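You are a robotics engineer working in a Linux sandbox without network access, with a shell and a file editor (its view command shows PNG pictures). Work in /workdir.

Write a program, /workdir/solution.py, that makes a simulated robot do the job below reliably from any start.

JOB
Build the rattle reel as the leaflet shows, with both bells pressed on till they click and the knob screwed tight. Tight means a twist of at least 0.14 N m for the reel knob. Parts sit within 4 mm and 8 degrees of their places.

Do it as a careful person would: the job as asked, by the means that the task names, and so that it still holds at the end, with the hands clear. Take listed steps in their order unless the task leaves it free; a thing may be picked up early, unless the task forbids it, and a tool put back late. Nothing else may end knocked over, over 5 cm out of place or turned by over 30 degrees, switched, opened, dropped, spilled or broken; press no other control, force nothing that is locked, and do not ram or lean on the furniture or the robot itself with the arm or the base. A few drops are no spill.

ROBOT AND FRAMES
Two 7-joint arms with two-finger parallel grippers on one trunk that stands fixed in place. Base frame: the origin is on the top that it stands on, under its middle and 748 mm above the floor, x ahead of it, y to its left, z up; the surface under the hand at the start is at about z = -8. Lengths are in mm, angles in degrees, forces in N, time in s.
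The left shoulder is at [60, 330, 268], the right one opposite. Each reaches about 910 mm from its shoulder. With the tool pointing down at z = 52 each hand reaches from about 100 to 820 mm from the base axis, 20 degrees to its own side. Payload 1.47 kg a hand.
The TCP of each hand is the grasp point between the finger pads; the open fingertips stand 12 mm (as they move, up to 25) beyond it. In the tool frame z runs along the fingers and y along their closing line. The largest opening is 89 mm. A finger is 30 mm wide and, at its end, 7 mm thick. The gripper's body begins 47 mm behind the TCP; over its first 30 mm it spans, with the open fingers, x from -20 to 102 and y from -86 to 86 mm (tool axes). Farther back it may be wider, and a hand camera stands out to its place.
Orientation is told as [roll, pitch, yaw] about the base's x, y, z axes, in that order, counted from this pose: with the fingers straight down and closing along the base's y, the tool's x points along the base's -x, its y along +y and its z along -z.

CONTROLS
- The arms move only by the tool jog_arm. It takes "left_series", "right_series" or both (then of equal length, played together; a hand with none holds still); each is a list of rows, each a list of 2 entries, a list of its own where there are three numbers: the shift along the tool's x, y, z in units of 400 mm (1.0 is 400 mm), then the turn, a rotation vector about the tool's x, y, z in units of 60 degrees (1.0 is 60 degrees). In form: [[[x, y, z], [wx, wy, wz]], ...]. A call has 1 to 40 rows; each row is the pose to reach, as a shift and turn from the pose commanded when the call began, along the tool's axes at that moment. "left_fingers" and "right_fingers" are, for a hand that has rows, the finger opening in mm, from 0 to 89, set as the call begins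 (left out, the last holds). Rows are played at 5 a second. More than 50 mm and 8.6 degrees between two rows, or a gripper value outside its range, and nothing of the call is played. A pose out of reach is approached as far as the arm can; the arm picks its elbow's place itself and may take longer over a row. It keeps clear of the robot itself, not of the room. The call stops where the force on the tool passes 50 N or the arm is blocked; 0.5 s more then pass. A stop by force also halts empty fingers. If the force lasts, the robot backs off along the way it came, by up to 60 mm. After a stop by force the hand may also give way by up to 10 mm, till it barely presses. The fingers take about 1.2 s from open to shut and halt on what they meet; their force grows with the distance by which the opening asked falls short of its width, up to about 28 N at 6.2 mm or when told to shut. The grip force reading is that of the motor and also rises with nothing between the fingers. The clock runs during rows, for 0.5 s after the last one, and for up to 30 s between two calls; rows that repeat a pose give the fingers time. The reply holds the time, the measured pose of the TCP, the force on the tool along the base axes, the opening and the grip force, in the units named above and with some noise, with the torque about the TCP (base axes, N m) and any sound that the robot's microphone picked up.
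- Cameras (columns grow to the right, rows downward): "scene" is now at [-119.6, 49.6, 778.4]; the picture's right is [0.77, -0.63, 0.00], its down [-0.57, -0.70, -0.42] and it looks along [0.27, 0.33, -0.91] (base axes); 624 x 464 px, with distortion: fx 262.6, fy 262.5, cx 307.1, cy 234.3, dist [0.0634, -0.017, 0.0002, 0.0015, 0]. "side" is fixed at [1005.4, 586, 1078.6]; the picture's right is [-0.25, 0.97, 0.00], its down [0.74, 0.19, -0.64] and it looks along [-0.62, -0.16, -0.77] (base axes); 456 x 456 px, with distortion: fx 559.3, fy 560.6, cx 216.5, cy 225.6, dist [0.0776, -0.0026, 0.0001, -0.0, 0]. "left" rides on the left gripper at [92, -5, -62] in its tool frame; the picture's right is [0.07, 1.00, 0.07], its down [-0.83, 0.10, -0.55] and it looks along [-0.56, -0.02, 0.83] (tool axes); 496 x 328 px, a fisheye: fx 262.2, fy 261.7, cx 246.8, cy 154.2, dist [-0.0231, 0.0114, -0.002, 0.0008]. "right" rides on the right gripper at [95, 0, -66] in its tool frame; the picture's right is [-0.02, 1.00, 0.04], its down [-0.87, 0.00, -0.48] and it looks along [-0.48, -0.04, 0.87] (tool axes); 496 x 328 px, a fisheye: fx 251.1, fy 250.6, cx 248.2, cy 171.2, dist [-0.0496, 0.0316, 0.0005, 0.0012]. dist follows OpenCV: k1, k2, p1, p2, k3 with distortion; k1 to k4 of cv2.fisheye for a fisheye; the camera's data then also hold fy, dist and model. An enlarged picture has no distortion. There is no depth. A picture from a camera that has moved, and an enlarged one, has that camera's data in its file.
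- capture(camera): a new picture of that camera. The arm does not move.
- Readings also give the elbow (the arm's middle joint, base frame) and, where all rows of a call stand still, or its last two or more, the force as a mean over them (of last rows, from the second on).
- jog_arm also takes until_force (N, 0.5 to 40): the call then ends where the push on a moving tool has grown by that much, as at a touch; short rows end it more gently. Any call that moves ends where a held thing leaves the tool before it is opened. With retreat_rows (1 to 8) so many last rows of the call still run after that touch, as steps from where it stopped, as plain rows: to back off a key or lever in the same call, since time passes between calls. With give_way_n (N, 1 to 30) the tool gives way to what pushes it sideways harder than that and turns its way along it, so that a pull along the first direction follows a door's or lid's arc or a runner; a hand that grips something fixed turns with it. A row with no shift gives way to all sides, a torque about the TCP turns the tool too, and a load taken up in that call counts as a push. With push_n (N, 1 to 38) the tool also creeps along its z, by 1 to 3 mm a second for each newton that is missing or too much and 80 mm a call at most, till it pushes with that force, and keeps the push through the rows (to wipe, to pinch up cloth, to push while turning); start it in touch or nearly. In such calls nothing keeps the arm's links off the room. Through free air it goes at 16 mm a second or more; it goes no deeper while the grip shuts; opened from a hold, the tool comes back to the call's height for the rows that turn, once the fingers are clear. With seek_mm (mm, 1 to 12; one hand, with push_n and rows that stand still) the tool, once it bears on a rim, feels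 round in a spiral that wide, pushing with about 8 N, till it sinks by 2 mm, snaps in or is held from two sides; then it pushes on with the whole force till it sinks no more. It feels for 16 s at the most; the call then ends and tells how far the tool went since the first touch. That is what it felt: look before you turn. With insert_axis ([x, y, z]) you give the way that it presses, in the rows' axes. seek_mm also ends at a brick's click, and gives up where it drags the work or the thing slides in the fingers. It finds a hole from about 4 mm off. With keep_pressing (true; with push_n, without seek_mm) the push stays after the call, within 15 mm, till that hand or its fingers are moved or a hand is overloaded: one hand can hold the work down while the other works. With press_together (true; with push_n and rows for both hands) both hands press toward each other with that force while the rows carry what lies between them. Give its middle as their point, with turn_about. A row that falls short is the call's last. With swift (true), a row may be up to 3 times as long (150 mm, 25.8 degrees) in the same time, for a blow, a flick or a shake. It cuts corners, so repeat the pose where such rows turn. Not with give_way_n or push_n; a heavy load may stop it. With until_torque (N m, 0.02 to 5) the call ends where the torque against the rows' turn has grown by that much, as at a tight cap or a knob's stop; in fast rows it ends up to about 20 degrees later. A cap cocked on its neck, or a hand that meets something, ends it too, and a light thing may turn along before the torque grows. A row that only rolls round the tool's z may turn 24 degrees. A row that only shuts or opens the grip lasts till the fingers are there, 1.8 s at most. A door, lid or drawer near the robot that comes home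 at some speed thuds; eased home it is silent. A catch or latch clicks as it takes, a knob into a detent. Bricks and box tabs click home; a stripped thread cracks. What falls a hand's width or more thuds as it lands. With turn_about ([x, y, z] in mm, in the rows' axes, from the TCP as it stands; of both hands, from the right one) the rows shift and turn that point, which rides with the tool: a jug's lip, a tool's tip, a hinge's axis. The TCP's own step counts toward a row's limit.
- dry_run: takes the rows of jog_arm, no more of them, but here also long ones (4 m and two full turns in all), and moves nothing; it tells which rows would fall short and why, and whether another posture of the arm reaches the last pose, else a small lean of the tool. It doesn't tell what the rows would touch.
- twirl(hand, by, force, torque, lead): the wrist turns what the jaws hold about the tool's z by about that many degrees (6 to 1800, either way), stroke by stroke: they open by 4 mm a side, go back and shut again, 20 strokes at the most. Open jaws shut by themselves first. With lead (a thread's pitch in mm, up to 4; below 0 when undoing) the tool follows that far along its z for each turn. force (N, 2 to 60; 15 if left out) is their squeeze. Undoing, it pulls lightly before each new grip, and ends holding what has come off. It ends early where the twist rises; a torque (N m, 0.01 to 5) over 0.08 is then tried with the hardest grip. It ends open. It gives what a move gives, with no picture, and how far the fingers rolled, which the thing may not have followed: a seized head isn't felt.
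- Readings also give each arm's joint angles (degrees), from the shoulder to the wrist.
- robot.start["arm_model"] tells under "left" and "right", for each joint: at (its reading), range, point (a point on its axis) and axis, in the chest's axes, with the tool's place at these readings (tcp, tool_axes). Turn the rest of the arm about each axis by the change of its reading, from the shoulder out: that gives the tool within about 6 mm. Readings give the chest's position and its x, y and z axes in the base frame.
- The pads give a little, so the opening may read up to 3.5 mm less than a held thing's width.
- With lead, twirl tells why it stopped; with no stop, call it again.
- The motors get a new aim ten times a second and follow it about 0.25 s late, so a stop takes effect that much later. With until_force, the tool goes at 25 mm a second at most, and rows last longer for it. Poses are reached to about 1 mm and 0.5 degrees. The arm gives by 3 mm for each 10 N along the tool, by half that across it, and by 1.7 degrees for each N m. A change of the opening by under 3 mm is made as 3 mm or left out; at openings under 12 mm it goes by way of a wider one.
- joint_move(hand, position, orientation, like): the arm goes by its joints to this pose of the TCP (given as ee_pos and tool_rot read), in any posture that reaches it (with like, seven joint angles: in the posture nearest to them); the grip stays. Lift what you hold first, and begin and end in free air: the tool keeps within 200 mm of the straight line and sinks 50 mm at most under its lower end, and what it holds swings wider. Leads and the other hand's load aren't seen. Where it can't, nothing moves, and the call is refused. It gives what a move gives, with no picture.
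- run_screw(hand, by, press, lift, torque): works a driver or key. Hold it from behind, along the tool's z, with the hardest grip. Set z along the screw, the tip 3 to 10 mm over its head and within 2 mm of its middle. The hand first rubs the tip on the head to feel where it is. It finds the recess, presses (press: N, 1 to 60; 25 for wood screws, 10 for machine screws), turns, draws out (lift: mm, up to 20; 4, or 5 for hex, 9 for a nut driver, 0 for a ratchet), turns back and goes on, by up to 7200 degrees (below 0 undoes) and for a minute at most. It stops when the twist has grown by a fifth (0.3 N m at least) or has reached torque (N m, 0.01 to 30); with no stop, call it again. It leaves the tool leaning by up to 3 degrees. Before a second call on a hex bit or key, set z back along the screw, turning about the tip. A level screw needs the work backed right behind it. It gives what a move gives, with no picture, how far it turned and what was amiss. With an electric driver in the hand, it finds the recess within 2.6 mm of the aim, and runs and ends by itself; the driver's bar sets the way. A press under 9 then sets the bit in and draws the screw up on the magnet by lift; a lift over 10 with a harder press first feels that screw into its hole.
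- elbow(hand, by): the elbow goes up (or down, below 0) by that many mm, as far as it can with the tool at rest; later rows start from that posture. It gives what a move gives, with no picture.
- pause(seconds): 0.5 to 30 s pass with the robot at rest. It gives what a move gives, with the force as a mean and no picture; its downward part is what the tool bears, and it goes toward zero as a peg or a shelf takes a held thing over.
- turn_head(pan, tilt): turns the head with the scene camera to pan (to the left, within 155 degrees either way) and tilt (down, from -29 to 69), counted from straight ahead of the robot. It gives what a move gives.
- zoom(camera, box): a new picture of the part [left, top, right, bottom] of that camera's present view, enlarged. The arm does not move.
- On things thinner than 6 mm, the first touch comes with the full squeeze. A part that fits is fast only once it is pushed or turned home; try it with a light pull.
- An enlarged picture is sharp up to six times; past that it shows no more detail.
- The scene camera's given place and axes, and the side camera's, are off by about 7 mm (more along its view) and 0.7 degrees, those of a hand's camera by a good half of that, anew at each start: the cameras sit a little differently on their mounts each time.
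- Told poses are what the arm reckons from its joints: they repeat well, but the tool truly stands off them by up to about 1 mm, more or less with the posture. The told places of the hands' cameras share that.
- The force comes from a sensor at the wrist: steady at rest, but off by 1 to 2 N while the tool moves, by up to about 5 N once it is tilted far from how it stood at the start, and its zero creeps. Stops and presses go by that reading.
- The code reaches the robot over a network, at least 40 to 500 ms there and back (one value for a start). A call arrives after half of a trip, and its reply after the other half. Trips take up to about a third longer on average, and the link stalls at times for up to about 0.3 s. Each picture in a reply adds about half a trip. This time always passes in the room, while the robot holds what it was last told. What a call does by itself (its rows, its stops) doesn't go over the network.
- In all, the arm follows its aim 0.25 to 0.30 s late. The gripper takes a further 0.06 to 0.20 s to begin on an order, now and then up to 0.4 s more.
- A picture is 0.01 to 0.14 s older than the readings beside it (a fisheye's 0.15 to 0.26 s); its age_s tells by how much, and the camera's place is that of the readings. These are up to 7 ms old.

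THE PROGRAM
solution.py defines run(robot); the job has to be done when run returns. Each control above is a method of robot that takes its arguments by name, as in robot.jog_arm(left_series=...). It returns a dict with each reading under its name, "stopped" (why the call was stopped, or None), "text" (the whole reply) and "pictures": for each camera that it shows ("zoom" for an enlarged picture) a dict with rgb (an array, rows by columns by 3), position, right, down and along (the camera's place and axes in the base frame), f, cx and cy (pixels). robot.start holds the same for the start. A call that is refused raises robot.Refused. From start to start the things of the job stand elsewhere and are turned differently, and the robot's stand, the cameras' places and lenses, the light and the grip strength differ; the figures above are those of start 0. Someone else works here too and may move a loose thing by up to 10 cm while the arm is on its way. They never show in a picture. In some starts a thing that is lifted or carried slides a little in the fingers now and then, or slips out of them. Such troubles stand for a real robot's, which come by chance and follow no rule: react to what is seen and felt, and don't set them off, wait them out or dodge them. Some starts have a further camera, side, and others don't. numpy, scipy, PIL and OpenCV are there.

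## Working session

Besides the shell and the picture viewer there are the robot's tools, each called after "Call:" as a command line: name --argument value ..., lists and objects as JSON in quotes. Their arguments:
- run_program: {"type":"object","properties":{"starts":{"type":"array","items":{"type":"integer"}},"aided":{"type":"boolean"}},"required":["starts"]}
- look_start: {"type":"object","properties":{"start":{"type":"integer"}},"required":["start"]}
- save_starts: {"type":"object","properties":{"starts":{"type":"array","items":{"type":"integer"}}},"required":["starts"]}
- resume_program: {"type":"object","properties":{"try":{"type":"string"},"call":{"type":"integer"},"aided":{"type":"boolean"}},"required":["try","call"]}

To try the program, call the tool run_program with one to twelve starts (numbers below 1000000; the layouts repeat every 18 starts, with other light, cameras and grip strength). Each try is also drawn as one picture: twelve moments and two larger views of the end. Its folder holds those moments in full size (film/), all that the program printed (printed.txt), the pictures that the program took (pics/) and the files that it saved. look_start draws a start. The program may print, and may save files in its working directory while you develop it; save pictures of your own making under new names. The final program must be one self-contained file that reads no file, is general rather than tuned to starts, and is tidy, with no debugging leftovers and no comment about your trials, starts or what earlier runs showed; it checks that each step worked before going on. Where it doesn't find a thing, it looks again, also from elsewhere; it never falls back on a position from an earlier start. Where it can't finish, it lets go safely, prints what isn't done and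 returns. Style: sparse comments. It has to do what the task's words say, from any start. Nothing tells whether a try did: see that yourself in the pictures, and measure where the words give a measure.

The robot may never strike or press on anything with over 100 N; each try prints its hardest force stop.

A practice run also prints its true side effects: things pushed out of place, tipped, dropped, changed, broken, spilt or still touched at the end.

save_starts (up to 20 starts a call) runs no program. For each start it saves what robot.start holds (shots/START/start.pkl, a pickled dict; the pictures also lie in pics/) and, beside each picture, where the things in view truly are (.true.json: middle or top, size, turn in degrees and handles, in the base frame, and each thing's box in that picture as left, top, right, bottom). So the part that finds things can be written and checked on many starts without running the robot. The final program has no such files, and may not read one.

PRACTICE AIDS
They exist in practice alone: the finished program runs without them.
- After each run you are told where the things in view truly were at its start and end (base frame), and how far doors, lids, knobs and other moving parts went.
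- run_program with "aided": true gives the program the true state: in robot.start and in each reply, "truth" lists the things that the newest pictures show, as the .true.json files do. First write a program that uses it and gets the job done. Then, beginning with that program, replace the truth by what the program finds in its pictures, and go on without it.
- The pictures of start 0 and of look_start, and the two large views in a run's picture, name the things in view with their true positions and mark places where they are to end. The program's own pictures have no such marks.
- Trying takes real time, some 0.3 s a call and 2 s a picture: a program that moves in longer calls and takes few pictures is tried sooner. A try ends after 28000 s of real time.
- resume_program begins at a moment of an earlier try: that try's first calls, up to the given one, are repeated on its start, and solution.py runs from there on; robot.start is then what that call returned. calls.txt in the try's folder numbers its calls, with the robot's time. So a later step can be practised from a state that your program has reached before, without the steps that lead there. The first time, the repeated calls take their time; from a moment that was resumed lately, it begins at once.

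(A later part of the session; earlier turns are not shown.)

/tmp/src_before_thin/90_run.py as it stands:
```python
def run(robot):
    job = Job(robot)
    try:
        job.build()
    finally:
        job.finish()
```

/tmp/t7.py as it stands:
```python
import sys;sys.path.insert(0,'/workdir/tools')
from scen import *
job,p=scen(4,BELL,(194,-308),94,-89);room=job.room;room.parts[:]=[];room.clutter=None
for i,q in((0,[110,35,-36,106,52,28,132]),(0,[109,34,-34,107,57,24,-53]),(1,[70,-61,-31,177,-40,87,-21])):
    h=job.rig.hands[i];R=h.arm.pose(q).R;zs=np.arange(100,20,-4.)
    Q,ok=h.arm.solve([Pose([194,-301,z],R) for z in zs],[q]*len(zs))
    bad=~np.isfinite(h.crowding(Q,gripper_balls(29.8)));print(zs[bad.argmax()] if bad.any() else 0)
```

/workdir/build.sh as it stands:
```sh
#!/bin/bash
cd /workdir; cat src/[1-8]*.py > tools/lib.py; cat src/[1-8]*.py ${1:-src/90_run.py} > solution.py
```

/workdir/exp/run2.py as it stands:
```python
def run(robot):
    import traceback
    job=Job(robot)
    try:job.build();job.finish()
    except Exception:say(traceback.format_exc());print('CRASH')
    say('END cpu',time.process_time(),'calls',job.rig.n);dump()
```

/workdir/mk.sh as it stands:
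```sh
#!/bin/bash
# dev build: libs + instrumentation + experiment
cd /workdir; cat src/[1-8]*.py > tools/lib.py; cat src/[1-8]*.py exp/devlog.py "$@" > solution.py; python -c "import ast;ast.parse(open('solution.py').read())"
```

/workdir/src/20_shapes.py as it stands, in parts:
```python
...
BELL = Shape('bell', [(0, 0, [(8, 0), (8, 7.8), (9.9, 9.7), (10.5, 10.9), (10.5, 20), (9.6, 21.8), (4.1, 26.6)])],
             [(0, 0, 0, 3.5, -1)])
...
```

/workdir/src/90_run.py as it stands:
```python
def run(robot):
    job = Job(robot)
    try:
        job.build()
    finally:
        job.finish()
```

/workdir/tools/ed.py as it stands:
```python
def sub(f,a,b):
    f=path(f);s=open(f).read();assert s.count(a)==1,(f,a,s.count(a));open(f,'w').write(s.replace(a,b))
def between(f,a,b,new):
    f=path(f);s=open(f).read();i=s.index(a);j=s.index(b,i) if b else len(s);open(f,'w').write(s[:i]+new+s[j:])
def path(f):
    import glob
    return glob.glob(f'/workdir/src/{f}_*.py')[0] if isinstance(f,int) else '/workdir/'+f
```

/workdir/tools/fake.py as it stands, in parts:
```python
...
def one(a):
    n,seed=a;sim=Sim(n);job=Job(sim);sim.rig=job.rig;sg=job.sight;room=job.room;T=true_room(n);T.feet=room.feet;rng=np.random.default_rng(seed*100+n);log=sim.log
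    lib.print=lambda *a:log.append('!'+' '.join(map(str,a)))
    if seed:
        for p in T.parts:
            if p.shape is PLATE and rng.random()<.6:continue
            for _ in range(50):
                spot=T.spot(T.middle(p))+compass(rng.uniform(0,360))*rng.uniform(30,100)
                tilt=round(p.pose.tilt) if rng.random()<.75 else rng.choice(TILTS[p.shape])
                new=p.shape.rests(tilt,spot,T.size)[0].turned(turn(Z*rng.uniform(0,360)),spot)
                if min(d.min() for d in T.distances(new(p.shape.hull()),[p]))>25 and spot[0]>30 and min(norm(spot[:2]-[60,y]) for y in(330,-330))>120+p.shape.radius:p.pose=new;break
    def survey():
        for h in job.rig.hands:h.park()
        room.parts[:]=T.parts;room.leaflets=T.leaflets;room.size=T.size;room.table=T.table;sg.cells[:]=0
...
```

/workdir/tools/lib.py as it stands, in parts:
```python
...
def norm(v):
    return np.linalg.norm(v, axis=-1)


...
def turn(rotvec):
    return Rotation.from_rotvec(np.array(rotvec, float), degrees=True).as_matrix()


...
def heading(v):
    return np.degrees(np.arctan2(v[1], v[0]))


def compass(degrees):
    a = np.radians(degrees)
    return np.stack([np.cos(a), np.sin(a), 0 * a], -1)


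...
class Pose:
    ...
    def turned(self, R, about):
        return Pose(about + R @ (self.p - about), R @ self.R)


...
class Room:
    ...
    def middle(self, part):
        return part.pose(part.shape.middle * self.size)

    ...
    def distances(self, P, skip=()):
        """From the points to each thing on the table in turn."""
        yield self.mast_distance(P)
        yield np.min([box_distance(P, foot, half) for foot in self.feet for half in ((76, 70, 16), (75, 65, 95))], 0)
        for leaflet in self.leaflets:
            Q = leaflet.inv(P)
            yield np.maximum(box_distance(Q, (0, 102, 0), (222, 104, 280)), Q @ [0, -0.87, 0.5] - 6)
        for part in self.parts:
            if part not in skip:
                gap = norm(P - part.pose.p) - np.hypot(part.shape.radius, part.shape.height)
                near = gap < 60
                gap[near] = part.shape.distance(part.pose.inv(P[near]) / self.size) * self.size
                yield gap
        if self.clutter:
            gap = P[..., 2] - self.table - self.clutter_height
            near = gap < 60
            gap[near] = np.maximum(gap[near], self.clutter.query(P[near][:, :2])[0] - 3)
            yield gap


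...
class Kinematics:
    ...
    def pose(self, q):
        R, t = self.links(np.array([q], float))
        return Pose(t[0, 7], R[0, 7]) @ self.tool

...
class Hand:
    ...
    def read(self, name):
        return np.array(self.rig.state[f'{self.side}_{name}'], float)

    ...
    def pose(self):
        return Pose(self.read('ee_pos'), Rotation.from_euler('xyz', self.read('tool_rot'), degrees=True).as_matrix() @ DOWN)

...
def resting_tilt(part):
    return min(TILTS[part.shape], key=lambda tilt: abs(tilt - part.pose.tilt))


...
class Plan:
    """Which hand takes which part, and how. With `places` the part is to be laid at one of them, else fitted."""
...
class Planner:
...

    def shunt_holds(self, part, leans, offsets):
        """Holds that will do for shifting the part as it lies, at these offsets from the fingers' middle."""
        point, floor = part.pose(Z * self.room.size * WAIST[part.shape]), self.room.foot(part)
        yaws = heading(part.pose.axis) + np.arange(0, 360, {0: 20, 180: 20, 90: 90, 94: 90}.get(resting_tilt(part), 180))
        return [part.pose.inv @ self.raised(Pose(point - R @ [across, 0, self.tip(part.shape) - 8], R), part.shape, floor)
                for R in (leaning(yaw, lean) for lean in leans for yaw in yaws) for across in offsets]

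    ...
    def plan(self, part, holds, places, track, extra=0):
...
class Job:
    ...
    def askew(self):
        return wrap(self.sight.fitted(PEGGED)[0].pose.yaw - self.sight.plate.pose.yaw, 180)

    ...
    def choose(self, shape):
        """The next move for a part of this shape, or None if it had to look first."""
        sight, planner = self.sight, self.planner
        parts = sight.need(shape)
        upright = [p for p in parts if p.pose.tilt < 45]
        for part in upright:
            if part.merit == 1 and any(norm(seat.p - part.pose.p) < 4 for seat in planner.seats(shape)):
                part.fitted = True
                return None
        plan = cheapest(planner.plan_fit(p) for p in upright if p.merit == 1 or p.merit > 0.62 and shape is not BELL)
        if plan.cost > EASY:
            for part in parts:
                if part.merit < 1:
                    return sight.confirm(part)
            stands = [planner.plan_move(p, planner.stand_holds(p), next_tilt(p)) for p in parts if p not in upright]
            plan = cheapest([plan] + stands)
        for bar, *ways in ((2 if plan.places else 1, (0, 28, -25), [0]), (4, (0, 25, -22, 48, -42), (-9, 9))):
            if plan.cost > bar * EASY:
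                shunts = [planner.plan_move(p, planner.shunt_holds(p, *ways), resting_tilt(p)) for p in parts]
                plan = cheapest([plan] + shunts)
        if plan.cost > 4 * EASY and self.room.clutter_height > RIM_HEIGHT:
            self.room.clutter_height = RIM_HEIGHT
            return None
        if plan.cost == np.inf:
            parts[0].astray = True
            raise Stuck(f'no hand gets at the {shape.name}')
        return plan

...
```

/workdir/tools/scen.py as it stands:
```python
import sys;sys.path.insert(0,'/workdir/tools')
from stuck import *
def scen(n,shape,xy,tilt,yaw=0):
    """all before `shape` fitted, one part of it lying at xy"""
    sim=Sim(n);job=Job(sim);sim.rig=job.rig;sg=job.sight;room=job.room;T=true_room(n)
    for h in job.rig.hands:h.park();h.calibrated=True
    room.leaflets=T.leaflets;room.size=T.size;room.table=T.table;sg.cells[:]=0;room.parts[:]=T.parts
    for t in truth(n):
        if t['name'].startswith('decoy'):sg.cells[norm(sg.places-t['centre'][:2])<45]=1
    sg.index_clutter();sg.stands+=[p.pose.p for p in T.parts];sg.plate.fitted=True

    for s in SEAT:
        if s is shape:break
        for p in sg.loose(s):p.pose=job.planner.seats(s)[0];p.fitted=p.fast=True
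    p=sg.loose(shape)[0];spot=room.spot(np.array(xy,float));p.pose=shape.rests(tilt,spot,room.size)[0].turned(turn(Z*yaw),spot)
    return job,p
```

```bash
cd /workdir && python - <<'E'
s=open('tools/fake.py').read()
s=s.replace("""    if seed:
        for p in T.parts:
""","""    if seed>=100:
        for p in T.parts:p.pose=p.pose.turned(turn(Z*rng.normal()*2),T.middle(p))+3*compass(seed*90+20)+np.r_[rng.normal(size=2),0]
    elif seed:
        for p in T.parts:
""")
open('tools/fake.py','w').write(s)
E
timeout 570 python tools/fake.py '[3,4,11,0,13,9]' '[100,101,102,103]' | cut -c1-230 | sed 's/ +be[LR]//g;s/ru[LR]0:[0-5] //g'
```

```text
3 100 37s OK call6 spL38:4 peL38:5 be~L-42:16 beL0:4 be~L0:18 be~L-42:12 beL0:4 ru~L-25:10 coL0:2 knL0:2 +knL
4 100 38s OK calr6 sp~R-25:10 spR38:4 peR38:3 be~R-30:14 beR0:4 be~R-25:18 be~R-42:10 beR0:4 call6 coL0:2 knR0:5 +knR
0 100 25s OK call6 spL38:4 peL38:3 calr6 be~R-42:14 beL0:6 be~L-30:19 beL0:7 ruL0:7 coL0:4 knL0:2 +knL
11 100 33s OK call6 spL38:5 peL38:4 be~L-42:15 beL0:6 be~L-30:22 calr6 beR0:6 ru~L-25:14 ru~R-25:12 coL0:5 kn~L-25:9 knR0:3 +knR
9 100 25s OK call6 spL38:5 peL38:4 be~L-42:11 beL0:4 be~L-36:16 beL0:5 SHORT@lower coL0:7 knL0:2 +knL
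13 100 32s OK calr6 spR38:5 peR38:5 be~R-36:17 beR0:4 be~R-25:19 be~R-42:11 beR0:4 call6 coL0:2 knL0:3 +knL
4 101 32s OK calr6 spR38:10 peR38:3 be~R-30:15 beR0:4 be~R-25:18 be~R-42:11 beR0:4 call6 coL0:2 knR0:6 +knR
11 101 44s OK call6 spL38:5 peL38:4 be~L-42:16 beL0:6 be~L-25:18 be~L-42:19 calr6 beR0:6 ru~L-25:14 ru~R-25:12 coL0:5 kn~L-25:9 knR0:3 +knR
3 101 81s OK call6 spL38:4 peL38:5 be~L0:18 be~L-42:12 beL0:4 calr6 be~R-22:20 be~R-42:11 beR0:4 ru~L-25:11 coL0:2 knL0:3 +knL
0 101 24s OK call6 spL38:4 peL38:3 calr6 be~R-42:14 beL0:6 be~L-30:19 beL0:7 ruL0:8 coL0:5 knL0:2 +knL
13 101 23s OK calr6 spR38:4 peR38:5 be~R-30:17 beR0:4 be~R-36:17 beR0:4 call6 coL0:2 knL0:3 +knL
9 101 30s OK call6 spL38:5 peL38:4 be~L-42:11 beL0:4 calr6 be~R-30:13 beR0:4 coL0:7 knL0:2 +knL
4 102 34s OK calr6 sp~R-25:10 spR38:4 peR38:3 be~R-30:15 beR0:4 be~R-25:18 be~R-42:11 beR0:4 call6 coL0:2 knR0:5 +knR
3 102 80s FAIL call6 spL38:4 peL38:5 be~L0:18 be~L-42:12 beL0:4 !Setback: no hand gets at the bell call6 call6 call6 call6 call6 call6 call6 call6 call6 call6 call6 call6 call6 call6 call6 call6 call6 call6
11 102 32s OK call6 spL38:5 peL38:4 be~L-42:16 beL0:6 be~L-36:22 calr6 beR0:6 ru~L-25:14 ru~R-25:12 coL0:5 kn~L-25:9 knR0:3 +knR
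0 102 28s OK call6 spL38:4 peL38:3 +waL be~L-30:14 beL0:4 calr6 be~R-42:14 beL0:6 ruL0:7 coL0:4 knL0:1 +knL
13 102 31s OK calr6 spR38:5 peR38:5 be~R-36:16 beR0:4 be~R-25:19 be~R-42:11 beR0:4 call6 coL0:2 knL0:3 +knL
9 102 24s OK call6 spL38:5 peL38:4 be~L-42:11 beL0:4 be~L-42:17 beL0:6 SHORT@lower coL0:8 knL0:2 +knL
3 103 35s OK call6 spL38:4 peL38:5 be~L-30:19 beL0:4 be~L0:18 be~L-42:12 beL0:4 ru~L-25:11 coL0:2 knL0:2 +knL
4 103 37s OK calr6 sp~R-25:11 spR38:4 peR38:3 be~R-30:14 beR0:4 be~R-25:18 be~R-42:10 beR0:4 call6 coL0:2 knR0:5 +knR
11 103 33s OK call6 spL38:5 peL38:4 be~L-42:16 beL0:6 be~L-30:21 calr6 beR0:5 ru~L-25:14 ru~R-25:11 coL0:5 kn~L-25:9 knR0:3 +knR
0 103 24s OK call6 spL38:4 peL38:3 calr6 be~R-42:14 beL0:6 be~L-30:19 beL0:7 ruL0:7 coL0:5 knL0:2 +knL
13 103 23s OK calr6 spR38:5 peR38:4 be~R-30:17 beR0:4 be~R-36:17 beR0:4 call6 coL0:2 knL0:3 +knL
9 103 24s OK call6 spL38:5 peL38:4 be~L-42:11 beL0:4 be~L-30:17 beL0:5 SHORT@lower coL0:7 knL0:2 +knL
```

```bash
cd /workdir && grep -n "^BELL" -A3 src/20_shapes.py; python - <<'E'
import sys;sys.path.insert(0,'tools')
from ed import *
sub(80,"""    def shunt_holds(self, part, leans, offsets):
        \"\"\"Holds that will do for shifting the part as it lies, at these offsets from the fingers' middle.\"\"\"
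""","""    def shunt_holds(self, part, leans, offsets, skews=()):
        \"\"\"Holds that will do for shifting the part as it lies: off the fingers' middle, and a bell's ball also askew.\"\"\"
""")
sub(80,"""        yaws = heading(part.pose.axis) + np.arange(0, 360, {0: 20, 180: 20, 90: 90, 94: 90}.get(resting_tilt(part), 180))
""","""        step = {0: 20, 180: 20, 90: 90, 94: 90}.get(resting_tilt(part), 180)
        yaws = heading(part.pose.axis) + np.r_[0:360:step, skews * (part.shape is BELL)]
""")
sub(80,"""        for bar, *ways in ((2 if plan.places else 1, (0, 28, -25), [0]), (4, (0, 25, -22, 48, -42), (-9, 9))):
""","""        for bar, *ways in ((2 if plan.places else 1, (0, 28, -25), [0]), (4, (0, 25, -22, 48, -42), (-9, 9), (25, -25, 155, 205))):
""")
E
./build.sh; sed -i 's/+3\*compass(seed\*90+20)/+3*(seed\/\/100)*compass(seed%100*90+20)/' tools/fake.py; timeout 570 python tools/fake.py '[3]' '[102,202,101,201]' | cut -c1-230 | sed 's/ +be[LR]//g;s/ru[LR]0:[0-5] //g'
```

```text
118:BELL = Shape('bell', [(0, 0, [(8, 0), (8, 7.8), (9.9, 9.7), (10.5, 10.9), (10.5, 20), (9.6, 21.8), (4.1, 26.6)])],
119-             [(0, 0, 0, 3.5, -1)])
120-RUNG = Shape('rung', [(0, 0, [(9.5, 0), (9.5, 50), (4.6, 50), (4.6, 57.1), (2.1, 60.6)])], [(0, 0, 0, 4.6, -1)])
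121-COVER = Shape('cover disc', [(0, 0, DISC + [(13, 26)])],
3 102 77s OK call6 spL38:4 peL38:5 be~L0:18 be~L-42:12 beL0:4 calr6 be~R-22:18 be~R-42:11 beR0:4 ru~L-25:12 coL0:2 knL0:3 +knL
3 202 80s OK call6 spL38:4 peL38:5 be~L0:17 be~L-42:11 beL0:4 calr6 be~R-22:20 be~R-42:12 beR0:4 ru~R-25:13 coL0:3 knL0:3 +knL
3 201 57s OK call6 spL38:4 peL38:5 be~L0:17 be~L-42:12 beL0:4 calr6 be~R64:22 beR0:4 ru~L-25:11 coL0:2 knL0:3 +knL
3 101 80s OK call6 spL38:4 peL38:5 be~L0:18 be~L-42:12 beL0:4 calr6 be~R-22:17 be~R-42:11 beR0:4 ru~L-25:11 coL0:2 knL0:3 +knL
```

```bash
cd /workdir && python - <<'E'
import sys;sys.path.insert(0,'tools')
from ed import *
sub(80,"(25, -25, 155, 205)","(14, -14, 166, 194)")
sub(80,"off the fingers' middle, and a bell's ball also askew.","off the fingers' middle, and a bell also a little askew.")
E
./build.sh; timeout 570 python tools/fake.py '[3]' '[102,202,101,302]' | cut -c1-230 | sed 's/ +be[LR]//g;s/ru[LR]0:[0-5] //g'; awk 'length>135' solution.py | wc -l
```

```text
3 102 81s OK call6 spL38:4 peL38:5 be~L0:18 be~L-42:12 beL0:4 calr6 be~R-22:19 be~R-42:11 beR0:4 ru~L-25:12 coL0:2 knL0:3 +knL
3 202 87s FAIL call6 spL38:4 peL38:5 be~L0:17 be~L-42:11 beL0:4 !Setback: no hand gets at the bell call6 call6 call6 call6 call6 call6 call6 call6 call6 call6 call6 call6 call6 call6 call6 call6 call6 call6
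3 101 82s OK call6 spL38:4 peL38:5 be~L0:18 be~L-42:12 beL0:4 calr6 be~R-22:18 be~R-42:11 beR0:4 ru~L-25:11 coL0:2 knL0:3 +knL
3 302 85s FAIL call6 spL38:4 peL38:6 be~L0:17 be~L-42:12 beL0:4 !Setback: no hand gets at the bell call6 call6 call6 call6 call6 call6 call6 call6 call6 call6 call6 call6 call6 call6 call6 call6 call6 call6
0
```

```bash
cd /workdir && python - <<'E'
import sys;sys.path.insert(0,'tools')
from ed import *
sub(80,"(14, -14, 166, 194)","(16, -16, 164, 196)")
sub(45,"(75, 65, 95)","(73, 64, 95)")
E
./build.sh; python /tmp/t7.py; cat > exp/skew.py <<'E'
_pm=Planner.plan_move
def pm(s,part,holds,tilt):
    if part.shape is BELL and norm(s.room.middle(part)[:2]-[157,285])<8:
        holds=[h for h in holds if .2<abs(h.R[2,1])<.4]
        if not holds:return Plan()
    return _pm(s,part,holds,tilt)
Planner.plan_move=pm
E
./mk.sh exp/skew.py exp/run2.py
```

```text
60.0
64.0
64.0
```

Call:
run_program --starts '[148,165,166,178,179,163,167,176]' --aided true

```text
start 148: the program ran to its end; ended at 1172 s after 572 calls; force stops 0; side effects: none; picture: runs/035_start148/film.png
truly, at the start (base frame, mm): reel wall plate middle [246.0, -28.0, 61.0], turned -89.0 degrees; axle spacer middle [4.0, 83.0, 6.0], turned -22.0 degrees; pegged disc middle [152.0, 196.0, 14.0], turned -89.0 degrees; reel rung middle [337.0, -77.0, 29.0], turned 70.0 degrees; reel rung middle [331.0, -122.0, 29.0], turned -54.0 degrees; reel rung middle [346.0, -204.0, 29.0], turned 151.0 degrees; reel rung middle [231.0, -218.0, 29.0], turned 143.0 degrees; cover disc middle [333.0, 330.0, 12.0], turned 67.0 degrees; sleigh bell middle [194.0, -308.0, 9.0], turned -89.0 degrees; sleigh bell middle [141.0, -197.0, 9.0], turned 109.0 degrees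; reel knob middle [71.0, -72.0, 9.0], turned 163.0 degrees; reel leaflet middle [528.0, -23.0, 137.0], turned -86.0 degrees; decoy back middle [371.0, -522.0, 21.0], turned -84.0 degrees; decoy wing middle [277.0, -443.0, 11.0], turned -80.0 degrees; decoy leaflet middle [570.0, -701.0, 137.0], turned -86.0 degrees; decoy wing middle [178.0, -426.0, 11.0], turned -90.0 degrees
truly, at the end (base frame, mm): reel wall plate middle [247.0, -24.0, 61.0], turned -86.0 degrees; axle spacer middle [247.0, -23.0, 23.0], turned -81.0 degrees; pegged disc middle [247.0, -24.0, 45.0], turned -86.0 degrees; reel rung middle [250.0, -64.0, 70.0], turned -32.0 degrees; reel rung middle [208.0, -26.0, 70.0], turned 131.0 degrees; reel rung middle [245.0, 16.0, 70.0], turned 81.0 degrees; reel rung middle [286.0, -21.0, 70.0], turned 72.0 degrees; cover disc middle [247.0, -24.0, 103.0], turned -86.0 degrees; sleigh bell middle [272.0, -45.0, 54.0], turned -157.0 degrees; sleigh bell middle [222.0, -2.0, 54.0], turned 57.0 degrees; reel knob middle [247.0, -24.0, 127.0], turned -63.0 degrees
Setback: the spacer is not in the fingers
The reel is built: both bells clicked and the knob is tight.

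start 165: the program ran to its end; ended at 1012 s after 578 calls; force stops 0; side effects: none; picture: runs/035_start165/film.png
truly, at the start (base frame, mm): reel wall plate middle [267.0, 55.0, 54.0], turned -24.0 degrees; axle spacer middle [88.0, -51.0, 0.0], turned -63.0 degrees; pegged disc middle [282.0, 227.0, 8.0], turned -73.0 degrees; reel rung middle [107.0, -230.0, 23.0], turned 66.0 degrees; reel rung middle [440.0, -214.0, 23.0], turned 9.0 degrees; reel rung middle [350.0, -91.0, 23.0], turned -138.0 degrees; reel rung middle [224.0, -95.0, 23.0], turned -53.0 degrees; cover disc middle [440.0, 393.0, 6.0], turned -68.0 degrees; sleigh bell middle [457.0, 85.0, 3.0], turned -16.0 degrees; sleigh bell middle [156.0, 285.0, 3.0], turned -38.0 degrees; reel knob middle [62.0, -150.0, 3.0], turned -23.0 degrees; decoy back middle [377.0, -348.0, 14.0], turned -109.0 degrees; reel leaflet middle [594.0, 63.0, 121.0], turned -91.0 degrees; decoy wing middle [258.0, -358.0, 6.0], turned -126.0 degrees; decoy wing middle [197.0, -329.0, 6.0], turned -122.0 degrees
truly, at the end (base frame, mm): reel wall plate middle [265.0, 55.0, 54.0], turned -20.0 degrees; axle spacer middle [265.0, 54.0, 17.0], turned 10.0 degrees; pegged disc middle [265.0, 55.0, 39.0], turned -20.0 degrees; reel rung middle [301.0, 42.0, 63.0], turned 17.0 degrees; reel rung middle [278.0, 91.0, 63.0], turned -116.0 degrees; reel rung middle [252.0, 19.0, 63.0], turned 175.0 degrees; reel rung middle [228.0, 68.0, 63.0], turned -163.0 degrees; cover disc middle [265.0, 54.0, 95.0], turned 160.0 degrees; sleigh bell middle [236.0, 41.0, 47.0], turned -78.0 degrees; sleigh bell middle [294.0, 69.0, 47.0], turned -56.0 degrees; reel knob middle [265.0, 55.0, 118.0],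 turned 21.0 degrees
Setback: the pegged disc lies otherwise than it seemed
The reel is built: both bells clicked and the knob is tight.

start 166: the program ran to its end; ended at 1476 s after 648 calls; force stops 0; side effects: none; picture: runs/035_start166/film.png
truly, at the start (base frame, mm): reel wall plate middle [246.0, -28.0, 61.0], turned -89.0 degrees; axle spacer middle [4.0, 83.0, 6.0], turned -22.0 degrees; pegged disc middle [152.0, 196.0, 14.0], turned -89.0 degrees; reel rung middle [337.0, -77.0, 29.0], turned 70.0 degrees; reel rung middle [331.0, -122.0, 29.0], turned -54.0 degrees; reel rung middle [346.0, -204.0, 29.0], turned 151.0 degrees; reel rung middle [231.0, -218.0, 29.0], turned 143.0 degrees; cover disc middle [333.0, 330.0, 12.0], turned 67.0 degrees; sleigh bell middle [194.0, -308.0, 9.0], turned -89.0 degrees; sleigh bell middle [141.0, -197.0, 9.0], turned 109.0 degrees; reel knob middle [71.0, -72.0, 9.0], turned 163.0 degrees; reel leaflet middle [528.0, -23.0, 137.0], turned -86.0 degrees; decoy back middle [371.0, -522.0, 21.0], turned -84.0 degrees; decoy wing middle [277.0, -443.0, 11.0], turned -80.0 degrees; decoy wing middle [178.0, -426.0, 11.0], turned -90.0 degrees; decoy leaflet middle [570.0, -701.0, 137.0], turned -86.0 degrees
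truly, at the end (base frame, mm): reel wall plate middle [248.0, -27.0, 61.0], turned -86.0 degrees; axle spacer middle [248.0, -26.0, 23.0], turned -172.0 degrees; pegged disc middle [249.0, -26.0, 45.0], turned -86.0 degrees; reel rung middle [209.0, -29.0, 70.0], turned -15.0 degrees; reel rung middle [246.0, 14.0, 70.0], turned -81.0 degrees; reel rung middle [252.0, -66.0, 70.0], turned 81.0 degrees; reel rung middle [288.0, -23.0, 70.0], turned -107.0 degrees; cover disc middle [249.0, -27.0, 103.0], turned 4.0 degrees; sleigh bell middle [274.0, -48.0, 54.0], turned 77.0 degrees; sleigh bell middle [224.0, -5.0, 54.0], turned 70.0 degrees; reel knob middle [248.0, -27.0, 127.0], turned -32.0 degrees
Setback: the bell is not in the fingers
Setback: the bell is not where it seemed to be
Setback: the bell is not where it seemed to be
Setback: no free way for the arm
Setback: the bell is not in the fingers
The reel is built: both bells clicked and the knob is tight.

start 178: the program ran to its end; ended at 1006 s after 533 calls; force stops 0; side effects: none; picture: runs/035_start178/film.png
truly, at the start (base frame, mm): reel wall plate middle [174.0, -71.0, 54.0], turned -56.0 degrees; axle spacer middle [441.0, -86.0, 2.0], turned -23.0 degrees; pegged disc middle [437.0, 235.0, 9.0], turned -36.0 degrees; reel rung middle [345.0, 1.0, 24.0], turned 165.0 degrees; reel rung middle [397.0, -184.0, 24.0], turned -114.0 degrees; reel rung middle [316.0, -182.0, 24.0], turned -150.0 degrees; reel rung middle [281.0, -262.0, 24.0], turned 44.0 degrees; cover disc middle [240.0, 210.0, 8.0], turned 23.0 degrees; sleigh bell middle [335.0, -286.0, 5.0], turned -162.0 degrees; sleigh bell middle [447.0, 14.0, 5.0], turned -92.0 degrees; reel knob middle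 [393.0, -120.0, 5.0], turned 123.0 degrees; decoy back middle [514.0, -531.0, 19.0], turned -137.0 degrees; decoy wing middle [367.0, -425.0, 8.0], turned -81.0 degrees; decoy wing middle [253.0, -438.0, 8.0], turned -131.0 degrees; decoy tail middle [473.0, -660.0, 8.0], turned -74.0 degrees; decoy hull middle [363.0, -691.0, 32.0], turned -45.0 degrees
truly, at the end (base frame, mm): reel wall plate middle [175.0, -69.0, 54.0], turned -54.0 degrees; axle spacer middle [175.0, -68.0, 19.0], turned 15.0 degrees; pegged disc middle [175.0, -69.0, 39.0], turned 128.0 degrees; reel rung middle [152.0, -39.0, 62.0], turned -158.0 degrees; reel rung middle [197.0, -98.0, 62.0], turned -48.0 degrees; reel rung middle [204.0, -46.0, 62.0], turned -127.0 degrees; reel rung middle [145.0, -91.0, 62.0], turned 141.0 degrees; cover disc middle [174.0, -69.0, 93.0], turned 37.0 degrees; sleigh bell middle [144.0, -65.0, 47.0], turned 54.0 degrees; sleigh bell middle [205.0, -73.0, 47.0], turned 67.0 degrees; reel knob middle [175.0, -69.0, 115.0], turned 138.0 degrees
The reel is built: both bells clicked and the knob is tight.

start 179: the program ran to its end; ended at 1233 s after 576 calls; force stops 0; side effects: none; picture: runs/035_start179/film.png
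truly, at the start (base frame, mm): reel wall plate middle [413.0, 5.0, 58.0], turned -171.0 degrees; axle spacer middle [404.0, -167.0, 5.0], turned -121.0 degrees; pegged disc middle [179.0, 38.0, 13.0], turned 12.0 degrees; reel rung middle [427.0, 91.0, 27.0], turned 53.0 degrees; reel rung middle [579.0, 4.0, 27.0], turned -157.0 degrees; reel rung middle [636.0, 258.0, 27.0], turned -165.0 degrees; reel rung middle [513.0, 119.0, 27.0], turned -143.0 degrees; cover disc middle [149.0, -168.0, 11.0], turned -167.0 degrees; sleigh bell middle [638.0, 24.0, 8.0], turned 107.0 degrees; sleigh bell middle [588.0, 81.0, 8.0], turned 56.0 degrees; reel knob middle [430.0, 162.0, 8.0], turned 54.0 degrees; reel leaflet middle [401.0, 340.0, 123.0], turned 7.0 degrees
truly, at the end (base frame, mm): reel wall plate middle [416.0, 10.0, 58.0], turned -169.0 degrees; axle spacer middle [416.0, 10.0, 22.0], turned -110.0 degrees; pegged disc middle [416.0, 10.0, 43.0], turned 11.0 degrees; reel rung middle [424.0, -27.0, 67.0], turned 121.0 degrees; reel rung middle [410.0, 47.0, 67.0], turned 119.0 degrees; reel rung middle [379.0, 3.0, 67.0], turned 138.0 degrees; reel rung middle [454.0, 18.0, 67.0], turned -42.0 degrees; cover disc middle [416.0, 10.0, 98.0], turned -169.0 degrees; sleigh bell middle [399.0, -16.0, 51.0], turned -59.0 degrees; sleigh bell middle [434.0, 36.0, 51.0], turned -90.0 degrees; reel knob middle [416.0, 10.0, 121.0], turned -6.0 degrees
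Setback: the plate is not where it was
The reel is built: both bells clicked and the knob is tight.

start 163: the program ran to its end; ended at 1092 s after 559 calls; force stops 0; side effects: none; picture: runs/035_start163/film.png
truly, at the start (base frame, mm): reel wall plate middle [324.0, -1.0, 52.0], turned -101.0 degrees; axle spacer middle [195.0, -151.0, -3.0], turned 117.0 degrees; pegged disc middle [358.0, 270.0, 5.0], turned -174.0 degrees; reel rung middle [345.0, -171.0, 20.0], turned 73.0 degrees; reel rung middle [219.0, 85.0, 20.0], turned -35.0 degrees; reel rung middle [382.0, -112.0, 20.0], turned 34.0 degrees; reel rung middle [204.0, -248.0, 20.0], turned -15.0 degrees; cover disc middle [222.0, 203.0, 3.0], turned 86.0 degrees; sleigh bell middle [129.0, 29.0, 0.0], turned -133.0 degrees; sleigh bell middle [150.0, -88.0, 0.0], turned -127.0 degrees; reel knob middle [351.0, 168.0, 0.0], turned 53.0 degrees; reel leaflet middle [605.0, -82.0, 131.0], turned -88.0 degrees
truly, at the end (base frame, mm): reel wall plate middle [379.0, 42.0, 52.0], turned -93.0 degrees; axle spacer middle [378.0, 43.0, 15.0], turned 112.0 degrees; pegged disc middle [379.0, 43.0, 36.0], turned -94.0 degrees; reel rung middle [417.0, 39.0, 60.0], turned 174.0 degrees; reel rung middle [340.0, 45.0, 60.0], turned 50.0 degrees; reel rung middle [382.0, 81.0, 60.0], turned 159.0 degrees; reel rung middle [376.0, 4.0, 60.0], turned 155.0 degrees; cover disc middle [379.0, 42.0, 92.0], turned 87.0 degrees; sleigh bell middle [400.0, 18.0, 44.0], turned 28.0 degrees; sleigh bell middle [358.0, 67.0, 44.0], turned -1.0 degrees; reel knob middle [379.0, 42.0, 116.0], turned -88.0 degrees
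Setback: the plate is not where it was
The reel is built: both bells clicked and the knob is tight.

start 167: the program ran to its end; ended at 1062 s after 563 calls; force stops 0; side effects: none; picture: runs/035_start167/film.png
truly, at the start (base frame, mm): reel wall plate middle [258.0, 57.0, 61.0], turned -93.0 degrees; axle spacer middle [448.0, -202.0, 5.0], turned -95.0 degrees; pegged disc middle [301.0, 373.0, 13.0], turned -60.0 degrees; reel rung middle [423.0, -34.0, 28.0], turned -79.0 degrees; reel rung middle [63.0, -176.0, 28.0], turned 126.0 degrees; reel rung middle [251.0, -94.0, 28.0], turned 0.0 degrees; reel rung middle [353.0, 68.0, 28.0], turned 129.0 degrees; cover disc middle [36.0, 146.0, 11.0], turned 127.0 degrees; sleigh bell middle [311.0, 225.0, 8.0], turned -107.0 degrees; sleigh bell middle [393.0, -97.0, 8.0], turned 116.0 degrees; reel knob middle [154.0, 42.0, 8.0], turned 3.0 degrees; reel leaflet middle [574.0, 96.0, 128.0], turned -91.0 degrees
truly, at the end (base frame, mm): reel wall plate middle [260.0, 59.0, 61.0], turned -91.0 degrees; axle spacer middle [260.0, 59.0, 23.0], turned -68.0 degrees; pegged disc middle [260.0, 59.0, 45.0], turned 89.0 degrees; reel rung middle [259.0, 19.0, 70.0], turned 10.0 degrees; reel rung middle [261.0, 99.0, 70.0], turned 125.0 degrees; reel rung middle [221.0, 60.0, 70.0], turned -18.0 degrees; reel rung middle [300.0, 58.0, 70.0], turned 159.0 degrees; cover disc middle [260.0, 60.0, 102.0], turned 179.0 degrees; sleigh bell middle [237.0, 83.0, 53.0], turned 31.0 degrees; sleigh bell middle [283.0, 35.0, 53.0], turned -173.0 degrees; reel knob middle [260.0, 59.0, 127.0], turned 141.0 degrees
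The reel is built: both bells clicked and the knob is tight.

start 176: the program ran to its end; ended at 1016 s after 581 calls; force stops 0; side effects: none; picture: runs/035_start176/film.png
truly, at the start (base frame, mm): reel wall plate middle [344.0, -52.0, 49.0], turned -173.0 degrees; axle spacer middle [132.0, -45.0, -3.0], turned -86.0 degrees; pegged disc middle [225.0, 282.0, 4.0], turned -126.0 degrees; reel rung middle [214.0, 156.0, 18.0], turned 131.0 degrees; reel rung middle [344.0, -164.0, 18.0], turned 88.0 degrees; reel rung middle [230.0, 44.0, 18.0], turned 21.0 degrees; reel rung middle [187.0, -18.0, 18.0], turned -98.0 degrees; cover disc middle [388.0, 282.0, 2.0], turned -142.0 degrees; sleigh bell middle [228.0, 108.0, 0.0], turned -103.0 degrees; sleigh bell middle [237.0, -143.0, 0.0], turned -155.0 degrees; reel knob middle [172.0, 28.0, 0.0], turned -144.0 degrees; reel leaflet middle [581.0, 60.0, 120.0], turned -86.0 degrees; decoy wing middle [360.0, -367.0, 1.0], turned -119.0 degrees
truly, at the end (base frame, mm): reel wall plate middle [345.0, -51.0, 49.0], turned -168.0 degrees; axle spacer middle [346.0, -51.0, 13.0], turned 1.0 degrees; pegged disc middle [346.0, -51.0, 34.0], turned -170.0 degrees; reel rung middle [352.0, -87.0, 58.0], turned -160.0 degrees; reel rung middle [382.0, -43.0, 58.0], turned 143.0 degrees; reel rung middle [339.0, -13.0, 58.0], turned 16.0 degrees; reel rung middle [309.0, -57.0, 58.0], turned -148.0 degrees; cover disc middle [345.0, -51.0, 89.0], turned 100.0 degrees; sleigh bell middle [328.0, -76.0, 42.0], turned -159.0 degrees; sleigh bell middle [363.0, -25.0, 42.0], turned 125.0 degrees; reel knob middle [345.0, -51.0, 111.0], turned 22.0 degrees
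Setback: the pegged disc is not in the fingers
Setback: the pegged disc is not in the fingers
The reel is built: both bells clicked and the knob is tight.
```

```bash
cd /workdir && cat build.sh && ./build.sh && wc solution.py && ls && ls runs | tail -5
```

```text
#!/bin/bash
cd /workdir; cat src/[1-8]*.py > tools/lib.py; cat src/[1-8]*.py ${1:-src/90_run.py} > solution.py
 1951 12244 98460 solution.py
build.sh
exp
mk.sh
pics
runs
shots
solution.py
src
start0
tmp
tools
035_start166
035_start167
035_start176
035_start178
035_start179
```

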